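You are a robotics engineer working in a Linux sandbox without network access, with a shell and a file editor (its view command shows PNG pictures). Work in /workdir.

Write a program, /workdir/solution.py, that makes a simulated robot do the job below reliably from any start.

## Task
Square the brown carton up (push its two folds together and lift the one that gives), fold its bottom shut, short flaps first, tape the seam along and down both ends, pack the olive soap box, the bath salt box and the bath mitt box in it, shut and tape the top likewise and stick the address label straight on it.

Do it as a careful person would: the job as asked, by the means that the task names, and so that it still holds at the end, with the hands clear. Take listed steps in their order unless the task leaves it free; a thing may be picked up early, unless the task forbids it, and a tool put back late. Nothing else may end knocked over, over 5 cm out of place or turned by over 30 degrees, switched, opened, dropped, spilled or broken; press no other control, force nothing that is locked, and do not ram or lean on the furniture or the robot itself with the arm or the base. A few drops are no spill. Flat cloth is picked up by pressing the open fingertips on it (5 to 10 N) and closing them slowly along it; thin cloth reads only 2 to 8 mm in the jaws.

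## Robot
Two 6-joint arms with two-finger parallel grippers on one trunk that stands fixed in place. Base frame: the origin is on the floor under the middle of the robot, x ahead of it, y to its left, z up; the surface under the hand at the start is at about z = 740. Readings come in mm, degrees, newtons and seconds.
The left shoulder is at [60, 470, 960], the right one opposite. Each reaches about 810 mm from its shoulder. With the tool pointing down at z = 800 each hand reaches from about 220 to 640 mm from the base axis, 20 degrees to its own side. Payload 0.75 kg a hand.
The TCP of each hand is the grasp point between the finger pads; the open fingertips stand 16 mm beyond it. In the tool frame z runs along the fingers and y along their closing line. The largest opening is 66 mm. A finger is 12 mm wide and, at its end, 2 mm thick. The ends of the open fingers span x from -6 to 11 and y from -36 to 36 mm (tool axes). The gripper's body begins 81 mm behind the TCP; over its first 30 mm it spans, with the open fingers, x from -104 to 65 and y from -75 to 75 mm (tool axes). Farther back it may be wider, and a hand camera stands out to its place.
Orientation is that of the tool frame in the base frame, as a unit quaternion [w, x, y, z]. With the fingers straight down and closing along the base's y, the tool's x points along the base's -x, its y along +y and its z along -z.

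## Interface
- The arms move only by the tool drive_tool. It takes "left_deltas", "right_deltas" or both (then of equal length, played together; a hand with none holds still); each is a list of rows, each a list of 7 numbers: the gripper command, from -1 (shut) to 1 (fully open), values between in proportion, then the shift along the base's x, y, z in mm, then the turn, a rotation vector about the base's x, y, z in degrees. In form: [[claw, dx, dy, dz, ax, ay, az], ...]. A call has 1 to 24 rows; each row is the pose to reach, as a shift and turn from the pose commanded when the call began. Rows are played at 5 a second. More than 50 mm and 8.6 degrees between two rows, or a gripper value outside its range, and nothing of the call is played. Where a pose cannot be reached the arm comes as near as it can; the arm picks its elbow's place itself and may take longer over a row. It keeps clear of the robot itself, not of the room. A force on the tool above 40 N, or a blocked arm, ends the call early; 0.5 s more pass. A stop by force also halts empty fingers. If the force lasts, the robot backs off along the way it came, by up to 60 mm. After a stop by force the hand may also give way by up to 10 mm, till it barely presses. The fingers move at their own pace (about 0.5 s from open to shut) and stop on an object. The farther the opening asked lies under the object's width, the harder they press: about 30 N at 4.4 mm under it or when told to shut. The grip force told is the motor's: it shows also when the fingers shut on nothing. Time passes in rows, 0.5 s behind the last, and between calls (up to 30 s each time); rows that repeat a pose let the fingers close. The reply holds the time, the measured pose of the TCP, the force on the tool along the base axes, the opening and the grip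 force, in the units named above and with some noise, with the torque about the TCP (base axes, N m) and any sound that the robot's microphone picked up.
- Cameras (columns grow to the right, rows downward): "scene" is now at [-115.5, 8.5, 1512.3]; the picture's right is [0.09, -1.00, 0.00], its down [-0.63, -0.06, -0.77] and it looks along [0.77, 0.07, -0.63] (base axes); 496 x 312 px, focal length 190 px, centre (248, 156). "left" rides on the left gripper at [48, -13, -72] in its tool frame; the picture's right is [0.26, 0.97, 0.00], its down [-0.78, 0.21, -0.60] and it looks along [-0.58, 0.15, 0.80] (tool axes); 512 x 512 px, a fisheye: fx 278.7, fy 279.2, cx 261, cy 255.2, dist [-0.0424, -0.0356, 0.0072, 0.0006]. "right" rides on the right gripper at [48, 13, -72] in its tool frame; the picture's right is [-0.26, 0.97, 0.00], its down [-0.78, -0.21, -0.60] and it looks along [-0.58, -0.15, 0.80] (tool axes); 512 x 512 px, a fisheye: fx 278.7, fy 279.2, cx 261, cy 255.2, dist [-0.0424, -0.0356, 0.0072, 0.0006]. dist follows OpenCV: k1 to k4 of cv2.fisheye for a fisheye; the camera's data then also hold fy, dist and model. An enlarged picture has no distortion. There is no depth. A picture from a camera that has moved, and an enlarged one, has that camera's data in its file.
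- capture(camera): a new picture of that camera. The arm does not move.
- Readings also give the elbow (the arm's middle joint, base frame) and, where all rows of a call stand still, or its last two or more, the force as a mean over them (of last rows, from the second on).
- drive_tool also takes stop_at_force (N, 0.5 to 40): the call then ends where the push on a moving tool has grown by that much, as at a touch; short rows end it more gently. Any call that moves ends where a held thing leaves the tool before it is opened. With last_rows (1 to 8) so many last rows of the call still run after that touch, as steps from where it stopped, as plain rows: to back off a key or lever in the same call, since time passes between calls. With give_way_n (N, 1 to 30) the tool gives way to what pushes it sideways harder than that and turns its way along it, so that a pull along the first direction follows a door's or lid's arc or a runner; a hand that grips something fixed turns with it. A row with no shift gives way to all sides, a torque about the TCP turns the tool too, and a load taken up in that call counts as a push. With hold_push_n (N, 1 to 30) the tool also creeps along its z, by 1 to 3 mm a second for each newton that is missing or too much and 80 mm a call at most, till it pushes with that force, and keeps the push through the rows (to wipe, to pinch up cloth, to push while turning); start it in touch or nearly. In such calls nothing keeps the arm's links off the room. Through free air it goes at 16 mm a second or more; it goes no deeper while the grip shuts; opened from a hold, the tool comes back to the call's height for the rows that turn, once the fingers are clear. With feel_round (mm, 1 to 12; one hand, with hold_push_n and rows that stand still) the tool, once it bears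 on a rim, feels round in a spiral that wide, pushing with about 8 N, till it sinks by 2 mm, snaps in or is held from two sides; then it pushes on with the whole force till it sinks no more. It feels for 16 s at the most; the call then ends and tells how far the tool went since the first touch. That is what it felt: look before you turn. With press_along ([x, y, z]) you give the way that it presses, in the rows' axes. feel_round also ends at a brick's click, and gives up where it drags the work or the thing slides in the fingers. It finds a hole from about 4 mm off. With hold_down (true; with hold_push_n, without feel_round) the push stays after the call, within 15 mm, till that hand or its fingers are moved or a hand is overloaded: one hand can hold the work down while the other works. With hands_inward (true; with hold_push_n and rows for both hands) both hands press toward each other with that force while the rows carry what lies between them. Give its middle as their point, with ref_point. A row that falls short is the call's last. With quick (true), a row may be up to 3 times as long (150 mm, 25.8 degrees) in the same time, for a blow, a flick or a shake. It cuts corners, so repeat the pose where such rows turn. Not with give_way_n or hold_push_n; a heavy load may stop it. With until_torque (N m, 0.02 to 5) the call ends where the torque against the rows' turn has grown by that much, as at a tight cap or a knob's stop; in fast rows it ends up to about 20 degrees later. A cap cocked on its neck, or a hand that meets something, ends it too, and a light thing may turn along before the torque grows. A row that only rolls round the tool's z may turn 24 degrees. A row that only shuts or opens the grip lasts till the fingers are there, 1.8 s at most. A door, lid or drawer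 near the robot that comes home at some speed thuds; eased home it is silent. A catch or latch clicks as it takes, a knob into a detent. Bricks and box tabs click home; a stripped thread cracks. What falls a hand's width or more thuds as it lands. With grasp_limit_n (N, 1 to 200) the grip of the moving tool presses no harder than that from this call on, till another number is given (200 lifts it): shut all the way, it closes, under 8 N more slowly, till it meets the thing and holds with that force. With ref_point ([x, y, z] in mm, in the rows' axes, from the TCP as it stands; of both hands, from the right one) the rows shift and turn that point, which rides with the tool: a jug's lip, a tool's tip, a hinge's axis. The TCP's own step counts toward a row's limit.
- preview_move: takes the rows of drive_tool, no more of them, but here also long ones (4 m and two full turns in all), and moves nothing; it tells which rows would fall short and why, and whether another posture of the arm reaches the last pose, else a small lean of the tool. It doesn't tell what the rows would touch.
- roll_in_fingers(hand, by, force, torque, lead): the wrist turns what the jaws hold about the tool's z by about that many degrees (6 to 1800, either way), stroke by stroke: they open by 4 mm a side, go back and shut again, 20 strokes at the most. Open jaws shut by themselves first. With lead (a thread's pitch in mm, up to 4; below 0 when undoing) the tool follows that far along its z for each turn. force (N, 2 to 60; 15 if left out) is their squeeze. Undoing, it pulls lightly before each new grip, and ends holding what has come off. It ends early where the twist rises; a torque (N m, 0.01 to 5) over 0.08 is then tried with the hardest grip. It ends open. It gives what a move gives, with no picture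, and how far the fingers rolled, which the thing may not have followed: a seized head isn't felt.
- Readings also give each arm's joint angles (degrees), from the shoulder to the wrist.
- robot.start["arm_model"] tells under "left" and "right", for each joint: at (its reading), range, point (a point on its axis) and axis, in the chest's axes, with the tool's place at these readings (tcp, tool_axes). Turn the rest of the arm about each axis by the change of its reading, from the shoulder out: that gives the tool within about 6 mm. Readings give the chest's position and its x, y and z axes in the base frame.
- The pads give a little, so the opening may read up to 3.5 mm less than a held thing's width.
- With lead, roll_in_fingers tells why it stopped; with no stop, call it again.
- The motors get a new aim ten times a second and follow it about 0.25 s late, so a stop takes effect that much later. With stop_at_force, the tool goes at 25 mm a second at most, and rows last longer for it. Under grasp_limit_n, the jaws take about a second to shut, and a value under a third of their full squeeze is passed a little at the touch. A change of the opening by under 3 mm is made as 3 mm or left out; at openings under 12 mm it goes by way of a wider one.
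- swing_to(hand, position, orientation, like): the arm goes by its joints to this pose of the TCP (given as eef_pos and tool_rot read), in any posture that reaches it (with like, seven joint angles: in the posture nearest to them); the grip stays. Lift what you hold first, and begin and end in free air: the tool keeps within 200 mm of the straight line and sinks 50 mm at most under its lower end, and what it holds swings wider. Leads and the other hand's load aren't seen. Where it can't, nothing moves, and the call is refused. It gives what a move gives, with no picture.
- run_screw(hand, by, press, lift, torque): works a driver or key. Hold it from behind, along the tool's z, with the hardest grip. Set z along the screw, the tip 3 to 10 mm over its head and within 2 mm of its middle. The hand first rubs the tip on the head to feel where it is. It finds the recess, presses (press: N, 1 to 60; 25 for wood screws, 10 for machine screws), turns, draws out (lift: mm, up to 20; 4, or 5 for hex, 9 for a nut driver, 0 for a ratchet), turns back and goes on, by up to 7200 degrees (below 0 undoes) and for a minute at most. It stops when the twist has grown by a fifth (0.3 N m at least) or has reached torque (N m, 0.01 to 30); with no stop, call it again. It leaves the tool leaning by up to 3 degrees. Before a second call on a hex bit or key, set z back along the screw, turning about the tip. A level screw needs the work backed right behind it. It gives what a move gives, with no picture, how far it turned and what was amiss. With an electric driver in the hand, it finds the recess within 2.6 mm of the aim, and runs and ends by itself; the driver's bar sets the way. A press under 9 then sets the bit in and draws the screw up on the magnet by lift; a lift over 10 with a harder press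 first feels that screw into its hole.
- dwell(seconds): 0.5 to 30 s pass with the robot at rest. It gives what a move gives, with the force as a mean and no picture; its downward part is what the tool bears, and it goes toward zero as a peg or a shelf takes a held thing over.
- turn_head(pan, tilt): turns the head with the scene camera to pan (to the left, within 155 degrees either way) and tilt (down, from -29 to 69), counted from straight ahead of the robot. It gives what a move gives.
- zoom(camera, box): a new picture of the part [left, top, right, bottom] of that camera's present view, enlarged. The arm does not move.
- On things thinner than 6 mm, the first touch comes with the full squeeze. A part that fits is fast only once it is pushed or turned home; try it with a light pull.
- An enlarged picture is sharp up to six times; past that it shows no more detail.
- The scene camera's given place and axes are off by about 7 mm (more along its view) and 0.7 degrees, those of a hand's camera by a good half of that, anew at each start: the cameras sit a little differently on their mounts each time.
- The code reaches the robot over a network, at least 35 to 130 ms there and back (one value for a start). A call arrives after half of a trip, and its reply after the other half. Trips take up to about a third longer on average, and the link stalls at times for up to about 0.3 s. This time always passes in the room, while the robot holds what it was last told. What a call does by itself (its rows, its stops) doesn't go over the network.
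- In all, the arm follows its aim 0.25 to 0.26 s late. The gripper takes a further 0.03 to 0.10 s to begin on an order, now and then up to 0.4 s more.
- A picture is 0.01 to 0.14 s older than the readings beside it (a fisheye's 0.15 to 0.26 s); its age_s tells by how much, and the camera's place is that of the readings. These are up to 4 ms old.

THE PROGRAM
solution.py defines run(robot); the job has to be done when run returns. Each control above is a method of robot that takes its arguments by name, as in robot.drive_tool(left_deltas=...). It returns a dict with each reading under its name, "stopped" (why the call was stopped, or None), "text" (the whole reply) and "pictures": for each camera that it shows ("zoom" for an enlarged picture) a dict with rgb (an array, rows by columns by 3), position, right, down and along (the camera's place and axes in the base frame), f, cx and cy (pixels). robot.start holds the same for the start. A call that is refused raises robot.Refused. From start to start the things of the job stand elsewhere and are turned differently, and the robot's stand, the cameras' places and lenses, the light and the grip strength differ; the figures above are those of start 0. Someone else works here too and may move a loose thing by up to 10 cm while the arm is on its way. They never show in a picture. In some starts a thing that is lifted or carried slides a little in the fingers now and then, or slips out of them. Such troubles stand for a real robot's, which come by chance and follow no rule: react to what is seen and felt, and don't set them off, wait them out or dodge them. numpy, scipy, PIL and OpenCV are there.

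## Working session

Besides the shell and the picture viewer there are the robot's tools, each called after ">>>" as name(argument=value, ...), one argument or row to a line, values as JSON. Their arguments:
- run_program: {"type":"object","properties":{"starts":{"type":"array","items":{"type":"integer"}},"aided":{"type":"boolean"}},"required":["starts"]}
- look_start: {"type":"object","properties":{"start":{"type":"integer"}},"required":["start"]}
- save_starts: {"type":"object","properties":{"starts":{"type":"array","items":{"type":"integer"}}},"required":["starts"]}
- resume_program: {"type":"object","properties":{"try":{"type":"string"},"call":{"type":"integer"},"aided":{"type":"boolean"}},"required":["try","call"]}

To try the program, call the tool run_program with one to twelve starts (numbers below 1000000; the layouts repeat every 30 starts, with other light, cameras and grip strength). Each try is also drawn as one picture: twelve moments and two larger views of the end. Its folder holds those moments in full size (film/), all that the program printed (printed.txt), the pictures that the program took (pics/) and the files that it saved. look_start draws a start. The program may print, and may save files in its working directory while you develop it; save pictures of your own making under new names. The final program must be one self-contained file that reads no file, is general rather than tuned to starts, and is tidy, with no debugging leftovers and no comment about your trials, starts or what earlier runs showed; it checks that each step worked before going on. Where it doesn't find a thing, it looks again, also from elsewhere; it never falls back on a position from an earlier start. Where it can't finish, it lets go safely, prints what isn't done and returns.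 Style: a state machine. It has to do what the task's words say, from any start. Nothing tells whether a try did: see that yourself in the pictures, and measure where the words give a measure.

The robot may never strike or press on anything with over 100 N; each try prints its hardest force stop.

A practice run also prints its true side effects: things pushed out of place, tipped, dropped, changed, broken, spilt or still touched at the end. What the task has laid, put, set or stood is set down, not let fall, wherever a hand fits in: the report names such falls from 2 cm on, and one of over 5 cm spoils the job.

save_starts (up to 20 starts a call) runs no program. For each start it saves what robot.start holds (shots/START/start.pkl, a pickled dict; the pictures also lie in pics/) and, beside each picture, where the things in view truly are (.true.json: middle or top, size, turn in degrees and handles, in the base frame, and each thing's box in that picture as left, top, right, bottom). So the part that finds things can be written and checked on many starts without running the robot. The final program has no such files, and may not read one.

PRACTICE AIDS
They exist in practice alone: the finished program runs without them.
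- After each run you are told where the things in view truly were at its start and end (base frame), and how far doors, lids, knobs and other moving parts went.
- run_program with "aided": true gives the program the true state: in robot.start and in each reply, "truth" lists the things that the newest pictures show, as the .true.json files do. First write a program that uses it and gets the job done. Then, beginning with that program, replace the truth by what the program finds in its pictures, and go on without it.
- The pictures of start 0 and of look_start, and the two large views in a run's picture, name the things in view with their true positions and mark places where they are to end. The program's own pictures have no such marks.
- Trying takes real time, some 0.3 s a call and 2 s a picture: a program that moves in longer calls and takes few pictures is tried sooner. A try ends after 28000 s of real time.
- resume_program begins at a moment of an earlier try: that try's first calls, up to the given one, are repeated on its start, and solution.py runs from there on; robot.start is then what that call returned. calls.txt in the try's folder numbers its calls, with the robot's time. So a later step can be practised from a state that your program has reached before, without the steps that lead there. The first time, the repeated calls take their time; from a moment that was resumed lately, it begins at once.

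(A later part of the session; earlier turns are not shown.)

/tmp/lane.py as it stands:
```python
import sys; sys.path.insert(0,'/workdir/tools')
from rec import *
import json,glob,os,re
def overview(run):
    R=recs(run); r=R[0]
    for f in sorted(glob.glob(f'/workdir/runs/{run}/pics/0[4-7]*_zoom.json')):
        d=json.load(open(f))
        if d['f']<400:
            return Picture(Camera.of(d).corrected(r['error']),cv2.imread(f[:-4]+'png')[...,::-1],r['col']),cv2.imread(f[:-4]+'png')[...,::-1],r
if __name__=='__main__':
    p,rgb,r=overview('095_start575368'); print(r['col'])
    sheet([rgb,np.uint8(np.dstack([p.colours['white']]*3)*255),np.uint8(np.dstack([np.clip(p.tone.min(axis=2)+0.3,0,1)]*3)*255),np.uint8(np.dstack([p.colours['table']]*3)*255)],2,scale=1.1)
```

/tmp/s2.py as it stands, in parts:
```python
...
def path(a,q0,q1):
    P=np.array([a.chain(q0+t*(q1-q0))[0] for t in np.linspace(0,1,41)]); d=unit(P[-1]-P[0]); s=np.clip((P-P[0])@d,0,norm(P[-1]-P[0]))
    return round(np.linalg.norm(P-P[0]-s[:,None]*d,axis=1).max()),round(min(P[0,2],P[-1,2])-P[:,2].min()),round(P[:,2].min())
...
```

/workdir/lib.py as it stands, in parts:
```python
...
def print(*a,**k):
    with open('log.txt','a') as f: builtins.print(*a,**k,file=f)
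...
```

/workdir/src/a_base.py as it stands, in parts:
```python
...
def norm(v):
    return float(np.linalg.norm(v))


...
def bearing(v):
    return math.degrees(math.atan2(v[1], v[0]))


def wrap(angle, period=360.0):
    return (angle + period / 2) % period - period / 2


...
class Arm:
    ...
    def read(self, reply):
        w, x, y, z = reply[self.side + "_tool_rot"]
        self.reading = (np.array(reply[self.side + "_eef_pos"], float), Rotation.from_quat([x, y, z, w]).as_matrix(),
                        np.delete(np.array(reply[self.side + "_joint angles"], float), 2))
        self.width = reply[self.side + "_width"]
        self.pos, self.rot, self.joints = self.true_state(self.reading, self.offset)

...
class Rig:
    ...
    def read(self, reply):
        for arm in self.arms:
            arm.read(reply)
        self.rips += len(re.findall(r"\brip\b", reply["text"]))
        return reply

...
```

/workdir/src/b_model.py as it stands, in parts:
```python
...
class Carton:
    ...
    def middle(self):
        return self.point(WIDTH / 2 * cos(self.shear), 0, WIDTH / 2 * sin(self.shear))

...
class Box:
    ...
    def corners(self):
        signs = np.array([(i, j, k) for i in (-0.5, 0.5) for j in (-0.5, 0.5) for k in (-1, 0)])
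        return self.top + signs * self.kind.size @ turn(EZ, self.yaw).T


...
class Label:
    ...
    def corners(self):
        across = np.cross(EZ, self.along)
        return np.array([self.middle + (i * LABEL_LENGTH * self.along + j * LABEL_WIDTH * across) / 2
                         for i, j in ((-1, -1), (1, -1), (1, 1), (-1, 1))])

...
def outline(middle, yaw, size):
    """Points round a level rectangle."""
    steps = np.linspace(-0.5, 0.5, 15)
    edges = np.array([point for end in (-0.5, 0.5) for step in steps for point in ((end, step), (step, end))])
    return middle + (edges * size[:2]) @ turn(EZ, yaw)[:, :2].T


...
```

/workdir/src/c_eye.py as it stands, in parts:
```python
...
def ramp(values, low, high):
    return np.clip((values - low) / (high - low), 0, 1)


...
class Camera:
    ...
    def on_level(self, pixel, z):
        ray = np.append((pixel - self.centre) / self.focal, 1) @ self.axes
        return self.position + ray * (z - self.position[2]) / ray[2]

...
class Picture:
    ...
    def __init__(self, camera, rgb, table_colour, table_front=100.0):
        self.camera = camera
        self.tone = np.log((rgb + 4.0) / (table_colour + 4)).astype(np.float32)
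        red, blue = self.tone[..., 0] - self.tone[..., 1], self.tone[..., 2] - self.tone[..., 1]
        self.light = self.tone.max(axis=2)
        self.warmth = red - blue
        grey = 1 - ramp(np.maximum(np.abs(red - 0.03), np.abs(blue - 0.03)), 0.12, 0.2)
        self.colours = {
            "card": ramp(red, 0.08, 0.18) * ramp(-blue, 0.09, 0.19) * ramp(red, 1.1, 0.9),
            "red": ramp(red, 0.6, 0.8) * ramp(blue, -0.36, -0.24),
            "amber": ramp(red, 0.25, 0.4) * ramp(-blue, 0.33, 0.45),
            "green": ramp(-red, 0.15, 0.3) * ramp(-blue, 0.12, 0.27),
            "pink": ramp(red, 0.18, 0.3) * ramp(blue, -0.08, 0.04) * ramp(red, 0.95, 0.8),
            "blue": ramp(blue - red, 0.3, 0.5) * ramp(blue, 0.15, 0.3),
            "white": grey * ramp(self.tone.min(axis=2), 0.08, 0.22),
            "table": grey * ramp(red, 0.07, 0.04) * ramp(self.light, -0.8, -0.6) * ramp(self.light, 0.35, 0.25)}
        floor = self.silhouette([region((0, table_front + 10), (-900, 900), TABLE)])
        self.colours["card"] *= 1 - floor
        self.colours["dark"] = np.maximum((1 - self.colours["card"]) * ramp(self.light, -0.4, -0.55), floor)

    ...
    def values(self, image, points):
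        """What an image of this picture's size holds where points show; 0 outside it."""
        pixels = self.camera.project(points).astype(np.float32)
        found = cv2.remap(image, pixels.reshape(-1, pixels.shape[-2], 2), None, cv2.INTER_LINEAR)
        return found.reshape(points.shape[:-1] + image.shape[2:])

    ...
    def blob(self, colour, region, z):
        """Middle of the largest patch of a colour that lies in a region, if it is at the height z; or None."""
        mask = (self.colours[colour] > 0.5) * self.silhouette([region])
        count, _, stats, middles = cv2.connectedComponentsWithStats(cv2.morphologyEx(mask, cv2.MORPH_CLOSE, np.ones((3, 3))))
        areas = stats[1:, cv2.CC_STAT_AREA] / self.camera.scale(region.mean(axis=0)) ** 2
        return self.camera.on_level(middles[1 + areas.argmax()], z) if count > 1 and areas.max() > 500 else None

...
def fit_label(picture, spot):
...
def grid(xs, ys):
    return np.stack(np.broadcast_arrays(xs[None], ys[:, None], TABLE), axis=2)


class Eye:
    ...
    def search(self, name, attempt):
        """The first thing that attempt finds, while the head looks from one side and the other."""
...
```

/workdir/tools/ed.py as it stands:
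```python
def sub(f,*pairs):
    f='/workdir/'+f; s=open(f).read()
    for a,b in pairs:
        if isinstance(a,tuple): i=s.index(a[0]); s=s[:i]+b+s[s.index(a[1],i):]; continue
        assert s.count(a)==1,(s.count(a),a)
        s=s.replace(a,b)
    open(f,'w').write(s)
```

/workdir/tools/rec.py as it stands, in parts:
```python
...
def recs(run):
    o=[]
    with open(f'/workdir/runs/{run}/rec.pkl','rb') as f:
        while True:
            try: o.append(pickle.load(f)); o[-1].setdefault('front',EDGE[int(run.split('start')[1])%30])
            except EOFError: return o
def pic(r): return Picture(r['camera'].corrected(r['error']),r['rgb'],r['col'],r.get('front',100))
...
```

```bash
cd /workdir && cat > /tmp/lab.py <<'E'
import sys; sys.path.insert(0,'/tmp')
from lane import *
out={}
for run in sorted(os.listdir('/workdir/runs')):
    if not (83<=int(run[:3])<=95) or not os.path.exists(f'/workdir/runs/{run}/rec.pkl'): continue
    try:
        o=overview(run)
        if o is None: continue
        p,rgb,r=o
        m=re.search(r'lane (\S+) (\S+)',open(f'/workdir/runs/{run}/log.txt').read())
        if not m: continue
    except Exception as e: continue
    xs, ys = np.arange(204, 800, 2), np.arange(-450, 450, 6); g=grid(xs,ys)
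    white = np.uint8(p.values(p.colours['white'], g) > 0.5)
    tw=cv2.morphologyEx(white, cv2.MORPH_OPEN, np.ones((3, 3)))[(ys>-300)][:,xs<520].sum()
    white=white* (np.abs(ys - 70) < 200)[:, None]
    board = cv2.morphologyEx(white, cv2.MORPH_OPEN, np.ones((5, 5))).any(axis=0) & (xs > 500)
    L=[]
    for q in recs(run):
        if q['kind']=='label':
            pp=pic(q); sp=pp.camera.on_level(vec(248,156),FEEDER_Z if not L else TABLE+HEIGHT+8)
            sp=pp.blob('white',outline(sp,0,(200,200)),sp[2])
            if sp is None: L.append('none'); continue
            l,sh=fit_label(pp,sp); L.append('%.0f,%.0f,%.1f s%.2f'%(*l.middle[:2],bearing(l.along) if hasattr(l,'along') else bearing(l.corners[1]-l.corners[0]),sh))
    print(run,xs[board][0] if board.any() else xs[-1],'tablewhite',tw,*L,sep=' | ')
E
python3 /tmp/lab.py > /tmp/before.txt
python3 - <<'E'
import sys; sys.path.insert(0,'/workdir/tools')
from ed import sub
sub('/workdir/src/c_eye.py',('"white": grey * ramp(self.tone.min(axis=2), 0.08, 0.22),','"white": grey * ramp(self.tone.min(axis=2) + 0.1 * ramp(red, 0, 0.08), 0.16, 0.3),'))
E
python3 /tmp/lab.py > /tmp/after.txt; diff /tmp/before.txt /tmp/after.txt | grep '^[<>]' | sort -k2,2 -s | cut -c1-130 | head -70
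```

```text
Traceback (most recent call last):
  File "<stdin>", line 3, in <module>
  File "/workdir/tools/ed.py", line 2, in sub
    f='/workdir/'+f; s=open(f).read()
                       ~~~~^^^
FileNotFoundError: [Errno 2] No such file or directory: '/workdir//workdir/src/c_eye.py'
```

```bash
cd /workdir && python3 - <<'E'
import sys; sys.path.insert(0,'/workdir/tools')
from ed import sub
sub('src/c_eye.py',('"white": grey * ramp(self.tone.min(axis=2), 0.08, 0.22),','"white": grey * ramp(self.tone.min(axis=2) + 0.1 * ramp(red, 0, 0.08), 0.16, 0.3),'))
E
python3 /tmp/lab.py > /tmp/after.txt; paste -d'\n' /tmp/before.txt /tmp/after.txt | awk 'NR%2{a=$0;next} {print a; sub(/^[^|]*/,"   "); print}' | cut -c1-130 | tail -64
```

```text
083_start20 | 750 | tablewhite | 0
   | 750 | tablewhite | 0
083_start22 | 646 | tablewhite | 2386
   | 646 | tablewhite | 0
083_start27 | 724 | tablewhite | 1892
   | 724 | tablewhite | 0
083_start54 | 700 | tablewhite | 242
   | 700 | tablewhite | 0
083_start59 | 676 | tablewhite | 0
   | 674 | tablewhite | 0
083_start7 | 700 | tablewhite | 179
   | 700 | tablewhite | 0
085_start108281 | 606 | tablewhite | 0
   | 606 | tablewhite | 0
085_start199203 | 728 | tablewhite | 0
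   | 728 | tablewhite | 0
085_start202029 | 684 | tablewhite | 0
   | 684 | tablewhite | 0
085_start318433 | 688 | tablewhite | 167
   | 688 | tablewhite | 0
085_start595219 | 702 | tablewhite | 0
   | 702 | tablewhite | 0
085_start607626 | 628 | tablewhite | 0
   | 628 | tablewhite | 0
085_start692404 | 718 | tablewhite | 0
   | 718 | tablewhite | 0
085_start809200 | 610 | tablewhite | 3276
   | 632 | tablewhite | 0
093_start191805 | 626 | tablewhite | 0
   | 624 | tablewhite | 0
093_start202029 | 684 | tablewhite | 0
   | 684 | tablewhite | 0
093_start221746 | 750 | tablewhite | 0
   | 748 | tablewhite | 0
093_start35 | 550 | tablewhite | 0
   | 550 | tablewhite | 0
093_start456407 | 700 | tablewhite | 0
   | 700 | tablewhite | 0
093_start595219 | 702 | tablewhite | 0
   | 702 | tablewhite | 0
093_start761149 | 706 | tablewhite | 9
   | 706 | tablewhite | 0
093_start767178 | 724 | tablewhite | 3463
   | 716 | tablewhite | 0
093_start809200 | 608 | tablewhite | 3269
   | 630 | tablewhite | 0
093_start892814 | 682 | tablewhite | 0
   | 682 | tablewhite | 0
095_start202029 | 680 | tablewhite | 0
   | 680 | tablewhite | 0
095_start221746 | 750 | tablewhite | 0
   | 750 | tablewhite | 0
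095_start343286 | 752 | tablewhite | 3119
   | 752 | tablewhite | 0
095_start54 | 704 | tablewhite | 167
   | 698 | tablewhite | 0
095_start575368 | 502 | tablewhite | 3671
   | 720 | tablewhite | 0
095_start809200 | 610 | tablewhite | 3288
   | 630 | tablewhite | 0
095_start835313 | 698 | tablewhite | 1453
   | 698 | tablewhite | 0
095_start895525 | 794 | tablewhite | 0
   | 792 | tablewhite | 0
```

```bash
cd /workdir && sed -n 60,150p dev.py | cut -c1-260; python3 - <<'E'
import sys; sys.path.insert(0,'tools')
from rec import *
R=recs('095_start54')
print([(r['call'],r['kind']) for r in R][-14:])
E
```

```text
def keep(**k):
    with open('rec.pkl','ab') as f: pickle.dump(k,f)
def cur(tap,name):
    t=tap.truth.get(name); return t if t and t['call']==tap.n else None
class Watch(Eye):
    """the real eye, compared with the truth where there is one"""
    def zoom(s,point,half):
        c,rgb=Eye.zoom(s,point,half); s.lastpic=dict(call=s.robot.n,camera=c,rgb=rgb,error=s.error,col=s.table_colour,front=s.front,truth=[t for t in s.robot.truth.values() if t['call']==s.robot.n]); return c,rgb
    def keep(s,kind,**k): keep(kind=kind,**s.lastpic,**k)
    def __getstate__(s): return {k:v for k,v in s.__dict__.items() if k!='lastpic'}
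    def calibrate(s):
        r=Eye.calibrate(s); log('  calib',r,s.error,*[a.offset for a in s.rig.arms],[round(a.true_state(rd,a.offset)[0][2]+16*a.true_state(rd,a.offset)[1][2,2]-z,1) for a,rd,z in s.touches]); return r
    def versus(s,c,tag):
        t=true_carton(s.robot,c); f=cur(s.robot,'brown carton'); o=''
        if t.seen>2: o=f" ERR{ii(c.middle-t.middle)} yaw{wrap(bearing(c.axes[:,0])-bearing(t.axes[:,0])):.0f} th{c.shear-t.shear:.0f} {({k:round(c.flaps[k]-t.flaps[k]) for k in c.flaps if abs(c.flaps[k]-t.flaps[k])>6}) or ''}"
        elif f: o=f" err{ii(c.point(0,0,-CARD/2)-f['centre'])} yaw{wrap(bearing(c.axes[:,0])-f['yaw'],180):.0f} tilt{f['tilt']}"
        log(f'  {tag}[{s.robot.n}]',show(c),o); return t
    def likeliest(s,guesses,*flaps):
        try: c=Eye.likeliest(s,guesses,*flaps)
        except Trouble: s.keep('carton',prior=guesses[0],flaps=flaps,found=None); raise
        s.versus(c,'wide'); s.keep('wide',found=c,guesses=guesses); return c
    def carton(s,prior,*flaps):
        try: c=Eye.carton(s,prior,*flaps)
        except Trouble: s.keep('carton',prior=prior,flaps=flaps,found=None); raise
        s.versus(c,'look'); s.keep('carton',prior=prior,flaps=flaps,found=c); return c
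    def glimpse(s,prior,*flaps):
        c=Eye.glimpse(s,prior,*flaps); s.versus(c,'glim' if c is not prior else 'BLIND'); s.keep('glimpse',prior=prior,flaps=flaps,found=c); return c
    def nearest(s,prior,*flaps):
        r=Eye.nearest(s,prior,*flaps)
        if sys._getframe(1).f_code.co_name=='confirm_carton': s.versus(r[0],'conf'); s.keep('confirm',prior=prior,found=r[0])
        return r
    def is_taped(s,*a): r=Eye.is_taped(s,*a); s.keep('tape',args=a,found=r); return r
    def off(s,name,pos,yaw,found):
        t=cur(s.robot,name); s.keep(name,found=found)
        log(f'  {name[-8:]}[{s.robot.n}]',ii(pos[:2]),round(yaw),t and f"err{ii((pos-t['centre'])[:2])} {wrap(yaw-t['yaw'],180):.0f}"); return found
    def gun(s): g=Eye.gun(s); return s.off('red tape gun',g.origin,bearing(g.axes[:,0]),g)
    def box(s,k): b=Eye.box(s,k); return s.off(k.name,b.top,b.yaw,b)
    def label(s,**k): l=Eye.label(s,**k); return s.off('address label',l.middle,bearing(l.along)-90,l)
    def stuck_label(s,p): l=Eye.stuck_label(s,p); return s.off('address label',l.middle,bearing(l.along)-90,l)
    def lane(s,p): l=Eye.lane(s,p); log('  lane',l.front,l.back,l.pin); return l
def note(job,tag):
    e=job.eye; e.zoom(job.carton.middle,300); t=true_carton(e.robot,job.carton); e.keep('note',tag=tag,state=job.state,prior=job.carton,true=t)
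    if t.seen>2: log(f'  {tag}[{e.robot.n}]',show(t))
def note_gun(job):
    g,a,e=job.gun,job.right,job.eye; G=a.rot@g.hand_rot.T; o=a.pos-G@g.hand_pos
    e.zoom(o+G@vec(60,-20,0),250); t=cur(e.robot,'red tape gun'); e.keep('held gun',state=job.state,origin=o,axes=G,gun=replace(g),pos=a.pos,rot=a.rot,carton=job.carton)
    top,run,across=job.seam; d=o+G@ROLLER-top+103.5*run
    log(f"  roller[{e.robot.n}] u,w,z",ii([d@run,d@across,d[2]]),f'lean {np.degrees(np.arcsin(-G[:,0]@run)):.0f} rips {job.rig.rips}',t and f"true-believed in gun axes{ii(G.T@(vec(*t['centre'])-o))} tilt {t.get('tilt')} w{a.width:.1f}")
def note_box(job,box):
    e=job.eye; e.zoom(job.carton.middle+40*EZ,200); t=cur(e.robot,box.name); top,run,across=job.seam; e.keep('packed',box=box,carton=job.carton)
    if t: d=vec(*t['centre'])-job.carton.middle; log(f'  box[{e.robot.n}] slot,w',ii([-d@run,d@across]),t['foot_top_z'],'yaw',round(wrap(t['yaw']-bearing(across),180)),'tilt',t['tilt'])
def note_label(job):
    a,e=job.right,job.eye; e.zoom(a.tip+30*a.rot[:,2] if a.pos[1]>-600 or a.pos[2]<1000 else job.carton.middle+50*EZ,180); t=cur(e.robot,'address label'); e.keep('held label',state=job.state,pos=a.pos,rot=a.rot,carton=job.carton)
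    p=job.label_place()
    if t: log(f'  label[{e.robot.n}]',ii(t['centre']),'yaw',t['yaw'],'tilt',t['tilt'],t['foot_top_z'],'tip',ii(a.tip),'w',a.width,'place',ii(p.middle),round(bearing(p.along)-90))
M.note,M.note_gun,M.note_box,M.note_label=note,note_gun,note_box,note_label
EDGE={0:242,1:320,2:262,3:248,4:244,5:220,6:230,7:250,8:320,9:236,10:256,11:238,12:228,13:250,14:210,15:220,16:250,17:294,18:252,19:260,20:264,21:240,22:220,23:254,24:292,25:302,26:308,27:294,28:246,29:224}
def things(n): return {t['name']:t for t in json.load(open(f'/workdir/shots/{n}/all.json'))}
def layout(gun): return min(range(30),key=lambda n:norm(vec(*things(n)['red tape gun']['centre'])-gun))
def go(robot,resume=None,until=None,loud=(),first=None,eye=Watch,most=3):
    """resume=(run prefix,call); stops before state until"""
    if resume:
        Tap.live=robot; job=pickle.load(open(f'/workdir/runs/{resume[0]}/state{resume[1]}.pkl','rb')); tap=job.rig.robot
        if first: job.state=first
    else:
        saves={}; tap=Tap(robot); job=Job(tap); job.eye=eye(job.rig); tap.rig=job.rig
    while True:
        pickle.dump(job,open(f'state{tap.n}.pkl','wb')); log(f'== {job.state} @{tap.n}')
        if job.state is None or job.state==until or (job.state=='recover' and sum(n for k,n in job.tries.items() if k[0]=='recover')>=most): break
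        tap.loud=job.state in loud or loud=='all'
        try: job.step()
        except Exception as e:
            log('!!',repr(e),[f'{f.name}:{f.lineno}' for f in traceback.extract_tb(e.__traceback__)][2:]); break
    if job.state is None and job.end==TOP:
        try: far_wall(job)
        except Exception as e: log('  far wall',repr(e))
    return job
def far_wall(job):
    top,run,across=job.seam; a=job.right
    aim,=choose(a,([Aim(top-(SEAM/2+d)*run+h*EZ-s*across,tool(bearing(run)+az,tilt),OPEN)] for d,h,s in((70,50,0),(50,50,30),(40,60,50)) for az in(0,-30,-50) for tilt in(0,10,20)),easy=50)
    job.hover(a,aim,60); job.rig.go(a,aim,pause=2); p=job.rig.robot.capture(camera='right')['pictures']['right']; keep(kind='far',call=job.rig.robot.n,rgb=p['rgb']); job.rig.shift(a,50*EZ); job.park(a)
def why(arm,aims,near=None,beside=None):
    lo,hi=M.JOINT_LOW,M.JOINT_HIGH; M.JOINT_LOW,M.JOINT_HIGH=lo-999,hi+999; last=arm.aim
    for a in aims:
        last=a.after(last); q=arm.solve(last.pos,last.rot,near); near=q if q is not None else near
        log('  ',arm.side[0],ii(last.pos),None if q is None else ii(q),f'gap {trunk_gap(last):.0f}',q is not None and f'{trunk_gap(arm.as_read(q)):.0f}',q is not None and beside and [(round(hand_gap(last,o)),round(hand_gap(arm.as_read(q),beside[0].as_read(besi
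    M.JOINT_LOW,M.JOINT_HIGH=lo,hi
M.why=why
def load(robot,run,call):
    Tap.live=robot; return pickle.load(open(f'/workdir/runs/{run}/state{call}.pkl','rb'))
def gun_truth(job,tag):
[(599, 'address label'), (603, 'held label'), (606, 'held label'), (608, 'carton'), (611, 'confirm'), (614, 'held label'), (618, 'held label'), (621, 'held label'), (626, 'carton'), (628, 'address label'), (635, 'carton'), (636, 'held label'), (638, 'address label'), (641, 'far')]
```

```bash
cd /workdir && sed -n 1,512p src/a_base.py
```

```text
"""Squares a flat carton, tapes its bottom, packs three boxes, tapes its top and labels it.

Millimetres, degrees and newtons throughout, in the robot's base frame.
"""
import itertools
import math
import re
from collections import Counter
from contextlib import suppress
from dataclasses import dataclass, field, replace
from functools import cached_property

import cv2
import numpy as np
from scipy.optimize import least_squares
from scipy.spatial.transform import Rotation

# ---------------------------------------------------------------- geometry

EX, EY, EZ = np.eye(3)
LEFT, RIGHT = "left", "right"


class Trouble(Exception):
    """A step cannot be done as things stand."""


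def vec(*values):
    return np.array(values, float)


def norm(v):
    return float(np.linalg.norm(v))


def unit(v):
    return np.asarray(v, float) / norm(v)


def sin(angle):
    return math.sin(math.radians(angle))


def cos(angle):
    return math.cos(math.radians(angle))


def heading(angle):
    return vec(cos(angle), sin(angle), 0)


def bearing(v):
    return math.degrees(math.atan2(v[1], v[0]))


def wrap(angle, period=360.0):
    return (angle + period / 2) % period - period / 2


def turn_by(rotvec):
    return Rotation.from_rotvec(rotvec, degrees=True).as_matrix()


def turn(axis, angle):
    return turn_by(unit(axis) * angle)


def turn_between(start, end):
    return Rotation.from_matrix(end @ start.T).as_rotvec(degrees=True)


def tool(azimuth, tilt, roll=0.0):
    """Fingers down, their tips swung out by tilt toward azimuth, rolled about themselves."""
    return turn(EZ, azimuth) @ turn(EY, 180 - tilt) @ turn(EZ, roll)


def tool_along(fingers, closing):
    z = unit(fingers)
    y = unit(closing - z * (z @ closing))
    return np.column_stack([np.cross(y, z), y, z])


def tool_leaning(direction, lean, sideways=0.0, closing=None):
    """Fingers down, their tips swung by lean along direction and by sideways to the left of it."""
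    left = np.cross(EZ, direction)
    fingers = (sin(lean) * direction - cos(lean) * EZ) * cos(sideways) + sin(sideways) * left
    return tool_along(fingers, direction * cos(lean) + EZ * sin(lean) if closing is None else closing)


def rolled(rot, angle):
    return rot @ turn(EZ, angle)


def wrench(force, lever=(0, 0, 0)):
    return np.concatenate([force, np.cross(lever, force)])


# ---------------------------------------------------------------- arms

TABLE = 740.0
TIP = 16.0
OPENING = 66.0
SHUT, OPEN = -1.0, 1.0
UPPER_ARM, FOREARM, ELBOW_OFFSET = 305.9, 300.0, 11.31
PAD_MIDDLE = vec(3.3, 0, 0)
HAND = vec(0, 0, 199.7) + PAD_MIDDLE
JOINT_LOW, JOINT_HIGH = vec(-175, -102, 14, -172, -103, -172), vec(175, 69, 176, 172, 124, 172)
JOINT_STIFFNESS = vec(55, 265, 227, 25, 110, 10) * math.radians(1) * 1000
JOINT_STEP = vec(7, 7, 10, 14, 10, 16)
EASY_BEND, LEAST_BEND = 54.0, 36.0
MAX_ROWS = 24
NO_LOAD = np.zeros(6)
TRUNK_EDGE_X, TRUNK_EDGE_Z = 167.0, 825.0
HAND_BALLS = np.array([(0, 40, -72, 55), (0, -40, -72, 55), (-91, 0, -108, 39), (0, 0, -152, 58), (0, 0, -195, 44)])
HAND_CORNERS = np.array([(x, side * y, z) for x, y in ((-104, 22), (-28, 66), (28, 66), (65, 26)) for side in (-1, 1) for z in (-81, -100, -120)])


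def hand_balls(aim):
    return aim.pos + (HAND_BALLS[:, :3] - PAD_MIDDLE) @ aim.rot.T


def trunk_gap(aim):
    beyond = np.maximum(hand_balls(aim)[:, [0, 2]] - (TRUNK_EDGE_X, TRUNK_EDGE_Z), 0)
    return np.min(np.hypot(*beyond.T) - HAND_BALLS[:, 3])


def hand_gap(one, other):
    distances = np.linalg.norm(hand_balls(one)[:, None] - hand_balls(other), axis=2)
    return np.min(distances - HAND_BALLS[:, 3:] - HAND_BALLS[:, 3])


def jaws(width):
    return float(np.clip(2 * width / OPENING - 1, SHUT, OPEN))


@dataclass
class Aim:
    """A waypoint: TCP pose, grip and the wrench that the hand exerts. None keeps the last value."""
    pos: np.ndarray = None
    rot: np.ndarray = None
    grip: float = None
    load: np.ndarray = None

    def after(self, last):
        pairs = zip(vars(self).values(), vars(last).values())
        return Aim(*(old if new is None else new for new, old in pairs))

    def toward(self, other, share):
        return Aim(self.pos + share * (other.pos - self.pos),
                   turn_by(share * turn_between(self.rot, other.rot)) @ self.rot,
                   other.grip, self.load + share * (other.load - self.load))


def filled_in(aims, last):
    """The aims, with more between those that lie far apart."""
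    for i, aim in enumerate(aims):
        aim = aim.after(last)
        count = math.ceil(max(norm(aim.pos - last.pos) / 50, norm(turn_between(last.rot, aim.rot)) / 15)) if i else 1
        yield from (last.toward(aim, j / count) for j in range(1, count))
        yield (last := aim)


def tip_at(point, rot, force=(0, 0, 0), grip=None):
    """Aim that puts the fingertips at point, where they exert force."""
    lever = TIP * rot[:, 2]
    return Aim(point - lever, rot, grip, wrench(np.asarray(force, float), lever))


class Arm:
    """Kinematics of one arm, and the commands that make up for its sag, friction and softness.

    Poses and joint angles are the true ones, which lie by offset off those that the robot reads.
    """

    def __init__(self, side):
        self.side = side
        self.sign = 1 if side == RIGHT else -1
        self.shoulder = vec(60, -470 * self.sign, 960)
        self.pos = self.rot = self.joints = self.width = self.reading = None
        self.aim = self.planned = self.commanded = self.sent = None
        self.offset, self.drag, self.trim = np.zeros((3, 6))
        self.trunk_due = 6.0

    def read(self, reply):
        w, x, y, z = reply[self.side + "_tool_rot"]
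        self.reading = (np.array(reply[self.side + "_eef_pos"], float), Rotation.from_quat([x, y, z, w]).as_matrix(),
                        np.delete(np.array(reply[self.side + "_joint angles"], float), 2))
        self.width = reply[self.side + "_width"]
        self.pos, self.rot, self.joints = self.true_state(self.reading, self.offset)

    def true_state(self, reading, offset):
        pos, rot, q = reading
        (read_pos, read_rot), (true_pos, true_rot) = self.chain(q)[:2], self.chain(q + offset)[:2]
        return pos + rot @ PAD_MIDDLE + true_pos - read_pos, true_rot @ read_rot.T @ rot, q + offset

    def as_read(self, q):
        return Aim(*self.chain(q - self.offset)[:2])

    def as_sent(self, q):
        read = self.as_read(q)
        return read.pos - read.rot @ PAD_MIDDLE, read.rot

    def nearest_press(self, rot, force):
        """Least x at which the trunk lets the fingertips come down on the table and press there."""
        return next((x for x in range(340, 380, 3)
                     if self.least_bend([tip_at(vec(x - 24, -20, TABLE + 22), rot), tip_at(vec(x, -20, TABLE), rot, -force * EZ)])), 380)

    def adopt_reading(self, grip):
        self.aim = Aim(self.pos, self.rot, grip, NO_LOAD)
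        self.planned = self.commanded = self.joints
        self.sent = self.reading[:2]

    def set_offset(self, offset):
        change, self.offset = offset - self.offset, offset
        self.planned, self.commanded = self.planned + change, self.commanded + change
        self.aim = Aim(*self.chain(self.planned)[:2]).after(self.aim)
        self.pos, self.rot, self.joints = self.true_state(self.reading, offset)

    @property
    def tip(self):
        return self.pos + TIP * self.rot[:, 2]

    @property
    def lag(self):
        return self.aim.pos - self.pos

    def chain(self, q):
        """TCP position and rotation, and each joint's axis and a point on it."""
        base = turn(EZ, self.sign * q[0])
        out, across = base[:, 0], base[:, 1]
        rise, pitch = 90 - ELBOW_OFFSET - q[1], 90 - q[1] - q[2]
        elbow = self.shoulder + UPPER_ARM * (out * cos(rise) + EZ * sin(rise))
        forearm = base @ turn(EY, -pitch) @ turn(EX, self.sign * q[3])
        wrist = elbow + FOREARM * forearm[:, 0]
        rot = forearm @ turn(EY, q[4] + 90) @ turn(EZ, self.sign * q[5])
        axes = np.array([self.sign * EZ, across, across, self.sign * forearm[:, 0], forearm[:, 1],
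                         self.sign * rot[:, 2]])
        points = np.array([self.shoulder, self.shoulder, elbow, wrist, wrist, wrist])
        return wrist + rot @ HAND, rot, axes, points

    def solve(self, pos, rot, near=None, flex_sign=1):
        """Joint angles for a pose, or None; the wrist is bent as it is in near, or else by flex_sign."""
        reach = pos - rot @ HAND - self.shoulder
        span = norm(reach)
        if not 60 < span < UPPER_ARM + FOREARM - 1:
            return None
        lift = math.acos((UPPER_ARM ** 2 + span ** 2 - FOREARM ** 2) / (2 * UPPER_ARM * span))
        bend = math.acos((UPPER_ARM ** 2 + FOREARM ** 2 - span ** 2) / (2 * UPPER_ARM * FOREARM))
        rise = math.degrees(math.asin(reach[2] / span) + lift)
        pitch = rise - 180 + math.degrees(bend)
        local = (turn(EZ, bearing(reach)) @ turn(EY, -pitch)).T @ rot
        options = []
        for side in (flex_sign, -flex_sign):
            flex = side * math.degrees(math.acos(np.clip(local[0, 2], -1, 1)))
            twist = math.degrees(math.atan2(side * local[1, 2], -side * local[2, 2]))
            roll = bearing(((turn(EX, twist) @ turn(EY, flex + 90)).T @ local)[:, 0])
            options.append(vec(self.sign * bearing(reach), 90 - ELBOW_OFFSET - rise,
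                               rise + ELBOW_OFFSET - pitch, self.sign * twist, flex, self.sign * roll))
        q = options[0] if near is None else min(options, key=lambda o: abs(wrap(o[3] - near[3])))
        return q if np.all((JOINT_LOW < q - self.offset) & (q - self.offset < JOINT_HIGH)) else None

    def bend(self, aim):
        q = self.solve(aim.pos, aim.rot, self.planned)
        return 0.0 if q is None else q[2]

    def least_bend(self, aims, flex_sign=1, beside=None):
        """How far the elbow stays bent along aims; 0 if they cannot be followed, or not beside (other arm, its joint angles).

        The robot keeps its hands off itself by its readings, so there has to be room by these as well as in truth.
        """
        others = [(Aim(*beside[0].chain(beside[1])[:2]), beside[0].as_read(beside[1]))] if beside else []
        near, least = None, 180.0
        for aim in filled_in(aims, self.aim):
            q = self.solve(aim.pos, aim.rot, near, flex_sign)
            if q is None or (near is not None and (np.abs(q - near).max() > 60 or q[4] * near[4] < 0)):
                return 0.0
            read, angles = self.as_read(q), q - self.offset
            if min(abs(q[4]), abs(angles[4])) < 7 or max(abs(angles[[3, 5]])) > 167:
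                return 0.0
            if min(trunk_gap(aim) + 4, trunk_gap(self.as_read(q + self.yielding(q, aim.load)))) < self.trunk_due or any(
                    min(hand_gap(aim, other) + 8, hand_gap(read, other_read)) < 4 for other, other_read in others):
                return 0.0
            near, least = q, min(least, q[2])
        return least

    def joint_line(self, q):
        """Aims along the joints' straight way to q; None if that straightens the wrist, dips or nears the trunk."""
        line = [Aim(*self.chain(joints)[:2]) for joints in np.linspace(self.joints, q, math.ceil(np.abs(q - self.joints).max() / 8) + 2)]
        lowest = min(line[0].pos[2], line[-1].pos[2]) - 25
        if q[4] * self.joints[4] > 0 and all(aim.pos[2] > lowest and trunk_gap(aim) > 15 for aim in line[1:-1]):
            return line[1:]

    def halfway(self, aim, q):
        """A high pose on the way to aim, with the wrist turned half the way to q, and its joint angles; or None."""
        middle = (self.joints + q) / 2
        pos, rot = self.chain(middle)[:2]
        height = max(self.pos[2], aim.pos[2], pos[2]) + 30
        for spot in ((self.pos + aim.pos) / 2 + 30 * EX, pos):
            via = replace(aim, pos=np.append(spot[:2], height), rot=rot)
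            if (joints := self.solve(via.pos, rot, middle)) is not None:
                return via, joints

    def yielding(self, q, load):
        """How far the joints give under a load."""
        pos, _, axes, points = self.chain(q)
        return (np.cross(axes, pos - points) @ load[:3] + axes @ load[3:]) / JOINT_STIFFNESS

    def sag_and_friction(self, q):
        _, rot, axes, _ = self.chain(q)
        z, x = axes @ np.cross(EZ, rot[:, 2]), axes @ np.cross(EZ, rot[:, 0])
        upper, fore = sin(q[1] + ELBOW_OFFSET), sin(q[1] + q[2])
        sag = vec(0, 0.948 * upper + 0.78 * fore + 0.132 * z[2] - 0.168, 0.228 * fore + 0.138 * z[2] + 0.168,
                  0.468 * z[3] - 0.048 * x[3] - 0.03, 0.14 * z[4] - 0.077 * x[4] - 0.017, -0.17 * x[5] - 0.02)
        friction = vec(0.13, 0.216 + 0.519 * abs(sag[1]), 0.42, 0.15 + 0.19 * abs(sag[3]), 0.23, 0.14)
        return sag, 0.9 * friction

    def advance(self, aim, q=None):
        """Take aim as the next one, and return the joint angles to command for it."""
        q = self.solve(aim.pos, aim.rot, self.planned) if q is None else q
        if q is None:
            raise Trouble(f"the {self.side} arm cannot reach {np.round(aim.pos)}")
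        loaded = q + self.yielding(q, aim.load)
        travel = loaded - self.planned - self.yielding(self.planned, self.aim.load)
        self.drag = np.clip(self.drag + travel / 0.08, -1, 1)
        self.aim, self.planned = aim, q
        sag, friction = self.sag_and_friction(q)
        return loaded - sag + friction * self.drag + self.trim

    def is_one_row(self, start, end):
        start, end = self.as_read(start), self.as_read(end)
        return norm(end.pos - start.pos) < 45 and norm(turn_between(start.rot, end.rot)) < 7.8

    def deltas(self, rows):
        """Rows of joint angles and grip, in the form that drive_tool takes."""
        (pos, rot), poses = self.sent, [self.as_sent(row[:6]) for row in rows]
        return [[float(row[6]), *(p - pos).tolist(), *turn_between(rot, r).tolist()] for row, (p, r) in zip(rows, poses)]

    def correct(self):
        """Learn from where the joints have come to rest."""
        q = self.solve(self.pos, self.rot, self.planned)
        error = self.planned - (self.joints if q is None else q)
        for j in np.flatnonzero(np.abs(error) > 0.05):
            if error[j] * self.drag[j] > 0 and abs(self.drag[j]) > 0.5:
                self.trim[j] += np.clip(error[j], -1.5, 1.5)
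            else:
                self.drag[j] = 0.8 * np.sign(error[j])


def sample(track, time):
    index = min(max(math.ceil(time - 1e-9), 1), len(track) - 1)
    share = np.clip(index - time, 0, 1)
    return np.append(track[index, :6] + share * (track[index - 1, :6] - track[index, :6]), track[index, 6])


def eased(tracks, start, end, care):
    """Times along the arms' tracks for one call. A straight elbow that starts abruptly reads as a blow."""
    times = [start, start]
    while times[-1] < end and len(times) < MAX_ROWS + 2:
        rate = 1 / care
        for arm, track in tracks.items():
            before, here, ahead = (sample(track, t)[:6] for t in (times[-2], times[-1], times[-1] + 1))
            step = np.abs(ahead - here) + 1e-9
            speed = max((here[2] - before[2]) * np.sign(ahead[2] - here[2]), 0)
            top_speed = np.interp(here[2], (45, 60, 75, 100), (1.2, 2.4, 4.5, 10)) / care
            rate = min(rate, min(speed + top_speed / 2, top_speed) / step[2], np.min(JOINT_STEP / step))
        while not all(arm.is_one_row(*(sample(track, t)[:6] for t in (times[-1], times[-1] + rate))) for arm, track in tracks.items()):
            rate *= 0.7
        times.append(min(times[-1] + rate, end))
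    return times[2:]


class Rig:
    """Both arms of the robot."""

    def __init__(self, robot):
        self.robot = robot
        self.left, self.right = Arm(LEFT), Arm(RIGHT)
        self.rips = 0
        self.read(robot.start)
        for arm in self.arms:
            arm.adopt_reading(jaws(arm.width))

    @property
    def arms(self):
        return self.left, self.right

    def read(self, reply):
        for arm in self.arms:
            arm.read(reply)
        self.rips += len(re.findall(r"\brip\b", reply["text"]))
        return reply

    def wait(self, seconds):
        parts = math.ceil(seconds / 30)
        for _ in range(parts):
            self.read(self.robot.dwell(seconds=seconds / parts))

    def swing(self, arm, aim, flex_sign=1):
        """Through free air, by the joints."""
        aim = replace(aim.after(arm.aim), grip=arm.aim.grip)
        q = arm.solve(aim.pos, aim.rot, flex_sign=flex_sign)
        if q is None:
            raise Trouble(f"the {arm.side} arm cannot reach {np.round(aim.pos)}")
        self.swing_joints(arm, aim, q)

    def swing_joints(self, arm, aim, q, splits=2):
        """A swing for which the robot finds no way is driven row by row if it stays high, or else made in two halves."""
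        arm.trim = np.zeros(6)
        arm.commanded = arm.advance(aim, q)
        arm.sent = pos, rot = arm.as_sent(arm.commanded)
        x, y, z, w = Rotation.from_matrix(rot).as_quat().tolist()
        try:
            stopped = self.read(self.robot.swing_to(hand=arm.side, position=pos.tolist(), orientation=[w, x, y, z],
                                                    like=np.insert(q - arm.offset, 2, 0).tolist()))["stopped"]
        except self.robot.Refused as refusal:
            stopped = str(refusal)
            arm.adopt_reading(aim.grip)
            print("  refused", arm.joints, q)
            if line := arm.joint_line(q):
                return self.go(arm, *line, aim, swivel=7)
            if splits and (halfway := arm.halfway(aim, q)):
                self.swing_joints(arm, *halfway, splits - 1)
                return self.swing_joints(arm, aim, q, splits - 1)
        if stopped:
            self.give_up(stopped)

    def move(self, routes, step=28.0, swivel=6.0, pause=0, **options):
        """Drive the arms along their waypoints together, in rows of at most step and swivel."""
        routes = {arm: route if isinstance(route, list) else [route] for arm, route in routes.items()}
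        rows = {arm: [] for arm in routes}
        for i in range(max(map(len, routes.values()))):
            legs = {arm: (arm.aim, route[min(i, len(route) - 1)].after(arm.aim)) for arm, route in routes.items()}
            count = max(max(norm(b.pos - a.pos) / step, norm(turn_between(a.rot, b.rot)) / swivel,
                            norm(b.load[:3] - a.load[:3]) / 4, 1) for a, b in legs.values())
            count = math.ceil(count - 1e-6)
            for arm, (a, b) in legs.items():
                for j in range(count):
                    rows[arm].append(np.append(arm.advance(a.toward(b, (j + 1) / count)), b.grip))
        self.play({arm: poses + poses[-1:] * pause for arm, poses in rows.items()}, options)

    def play(self, rows, options, care=1):
        """Send rows of joint angles and grip. After a stop by force, go on more gently, twice at most."""
        tracks = {arm: np.array([np.append(arm.commanded, track[0][6]), *track]) for arm, track in rows.items()}
        end, now = len(next(iter(rows.values()))), 0.0
        while now < end:
            times = eased(tracks, now, end, care)
            deltas = {arm.side + "_deltas": arm.deltas([sample(track, t) for t in times]) for arm, track in tracks.items()}
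            reply = self.read(self.robot.drive_tool(**deltas, **options))
            forced = re.search(r"row (\d+).*the force on the tool passed", reply["stopped"] or "")
            if forced and care < 4:
                return self.play(self.remainder(tracks, max(int(times[int(forced[1]) - 1]) - 2, 0)), options, 2 * care)
            for arm in tracks:
                arm.trunk_due += 3 * bool(re.search(arm.side + " hand out of reach.*body", reply["text"]))
            askew = re.search(r"row (\d+): [^;]*; short by [0-2]\.\d mm and [0-5]\.\d degrees", reply["text"])
            if reply["stopped"] or ("out of reach" in reply["text"] and not askew):
                self.give_up(reply["stopped"] or "out of reach")
            now = times[int(askew[1]) - 1 if askew else -1]
            for arm, track in tracks.items():
                arm.commanded = sample(track, now)[:6]
                arm.sent = arm.as_sent(arm.commanded)

    def remainder(self, tracks, first):
        """Rows that lead both arms from where they were stopped back onto their tracks."""
        count, rows = len(next(iter(tracks.values()))) - first, {}
        for arm in self.arms:
            rest = tracks[arm][first:] if arm in tracks else np.tile(np.append(arm.commanded, arm.aim.grip), (count, 1))
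            rows[arm] = [*np.linspace(np.append(arm.joints, rest[0, 6]), rest[0], 4)[1:-1], *rest]
            arm.commanded, arm.sent = arm.joints, arm.reading[:2]
        return rows

    def give_up(self, reason):
        for arm in self.arms:
            arm.adopt_reading(arm.aim.grip)
        raise Trouble(f"a move was stopped ({reason})")

    def go(self, arm, *route, **options):
        self.move({arm: list(route)}, **options)

    def shift(self, arm, offset, **options):
        self.go(arm, Aim(arm.aim.pos + offset), **options)

    def grip(self, arm, grip, **options):
        self.go(arm, Aim(grip=grip), pause=4, **options)

    def settle(self, *arms, tolerance=1.0):
        for rounds in range(4):
            astray = [arm for arm in arms if norm(arm.lag) > tolerance]
            if not astray:
                return
            for arm in astray:
                if norm(arm.lag) < 14:
                    arm.correct()
                elif rounds:
                    self.give_up("something is in the way")
            self.move({arm: Aim() for arm in astray})

    def lower(self, arms, most, step=3.0):
        """Sink till the hands, or what they hold, are borne; tells whether it came to that."""
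        for _ in range(math.ceil(most / step)):
            before = [arm.pos[2] for arm in arms]
            self.move({arm: Aim(arm.aim.pos - step * EZ) for arm in arms}, pause=1)
            if any(z - arm.pos[2] < 0.35 * step and arm.lag[2] < -3.5 for z, arm in zip(before, arms)):
                return True
        return False

    def press(self, arm, force):
        """Push with the fingertips from where they are."""
        self.go(arm, tip_at(arm.pos + TIP * arm.aim.rot[:, 2], arm.aim.rot, force))

    def relax(self, *arms):
        self.move({arm: Aim(load=NO_LOAD) for arm in arms})
```

```bash
cd /workdir && sed -i "s/q\['kind'\]=='label'/q['kind']=='address label'/" /tmp/lab.py && python3 - <<'E'
import sys; sys.path.insert(0,'/tmp')
from lane import *
bad=0;n=0
for run in sorted(os.listdir('/workdir/runs')):
    if not (83<=int(run[:3])<=95) or not os.path.exists(f'/workdir/runs/{run}/rec.pkl'): continue
    for q in recs(run):
        if q['kind']=='address label':
            pp=pic(q); f=q['found']; sp=pp.blob('white',outline(f.middle,0,(200,200)),f.middle[2])
            if sp is None: print(run,q['call'],'none'); continue
            l,sh=fit_label(pp,sp); n+=1
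            d=norm(l.middle-f.middle); a=wrap(bearing(l.along)-bearing(f.along),180)
            if d>1 or abs(a)>1 or sh<0.9: print(run,q['call'],round(d,1),round(a,1),round(sh,2))
print(n)
E
```

```text
083_start0 563 0.4 -0.4 0.9
083_start1 561 0.2 0.0 0.77
083_start20 555 0.1 0.0 0.74
083_start27 576 0.1 0.0 0.89
083_start54 902 0.8 -2.2 0.69
083_start7 573 0.1 0.0 0.84
085_start595219 713 0.1 0.0 0.76
085_start607626 595 0.3 0.0 0.88
093_start595219 590 0.2 0.0 0.79
093_start761149 565 0.0 0.0 0.77
093_start809200 809 0.1 0.0 0.87
095_start221746 678 1.2 0.8 0.98
095_start221746 682 0.1 -0.4 0.71
095_start54 599 0.2 0.8 0.68
095_start809200 580 0.9 -0.4 0.88
116
```

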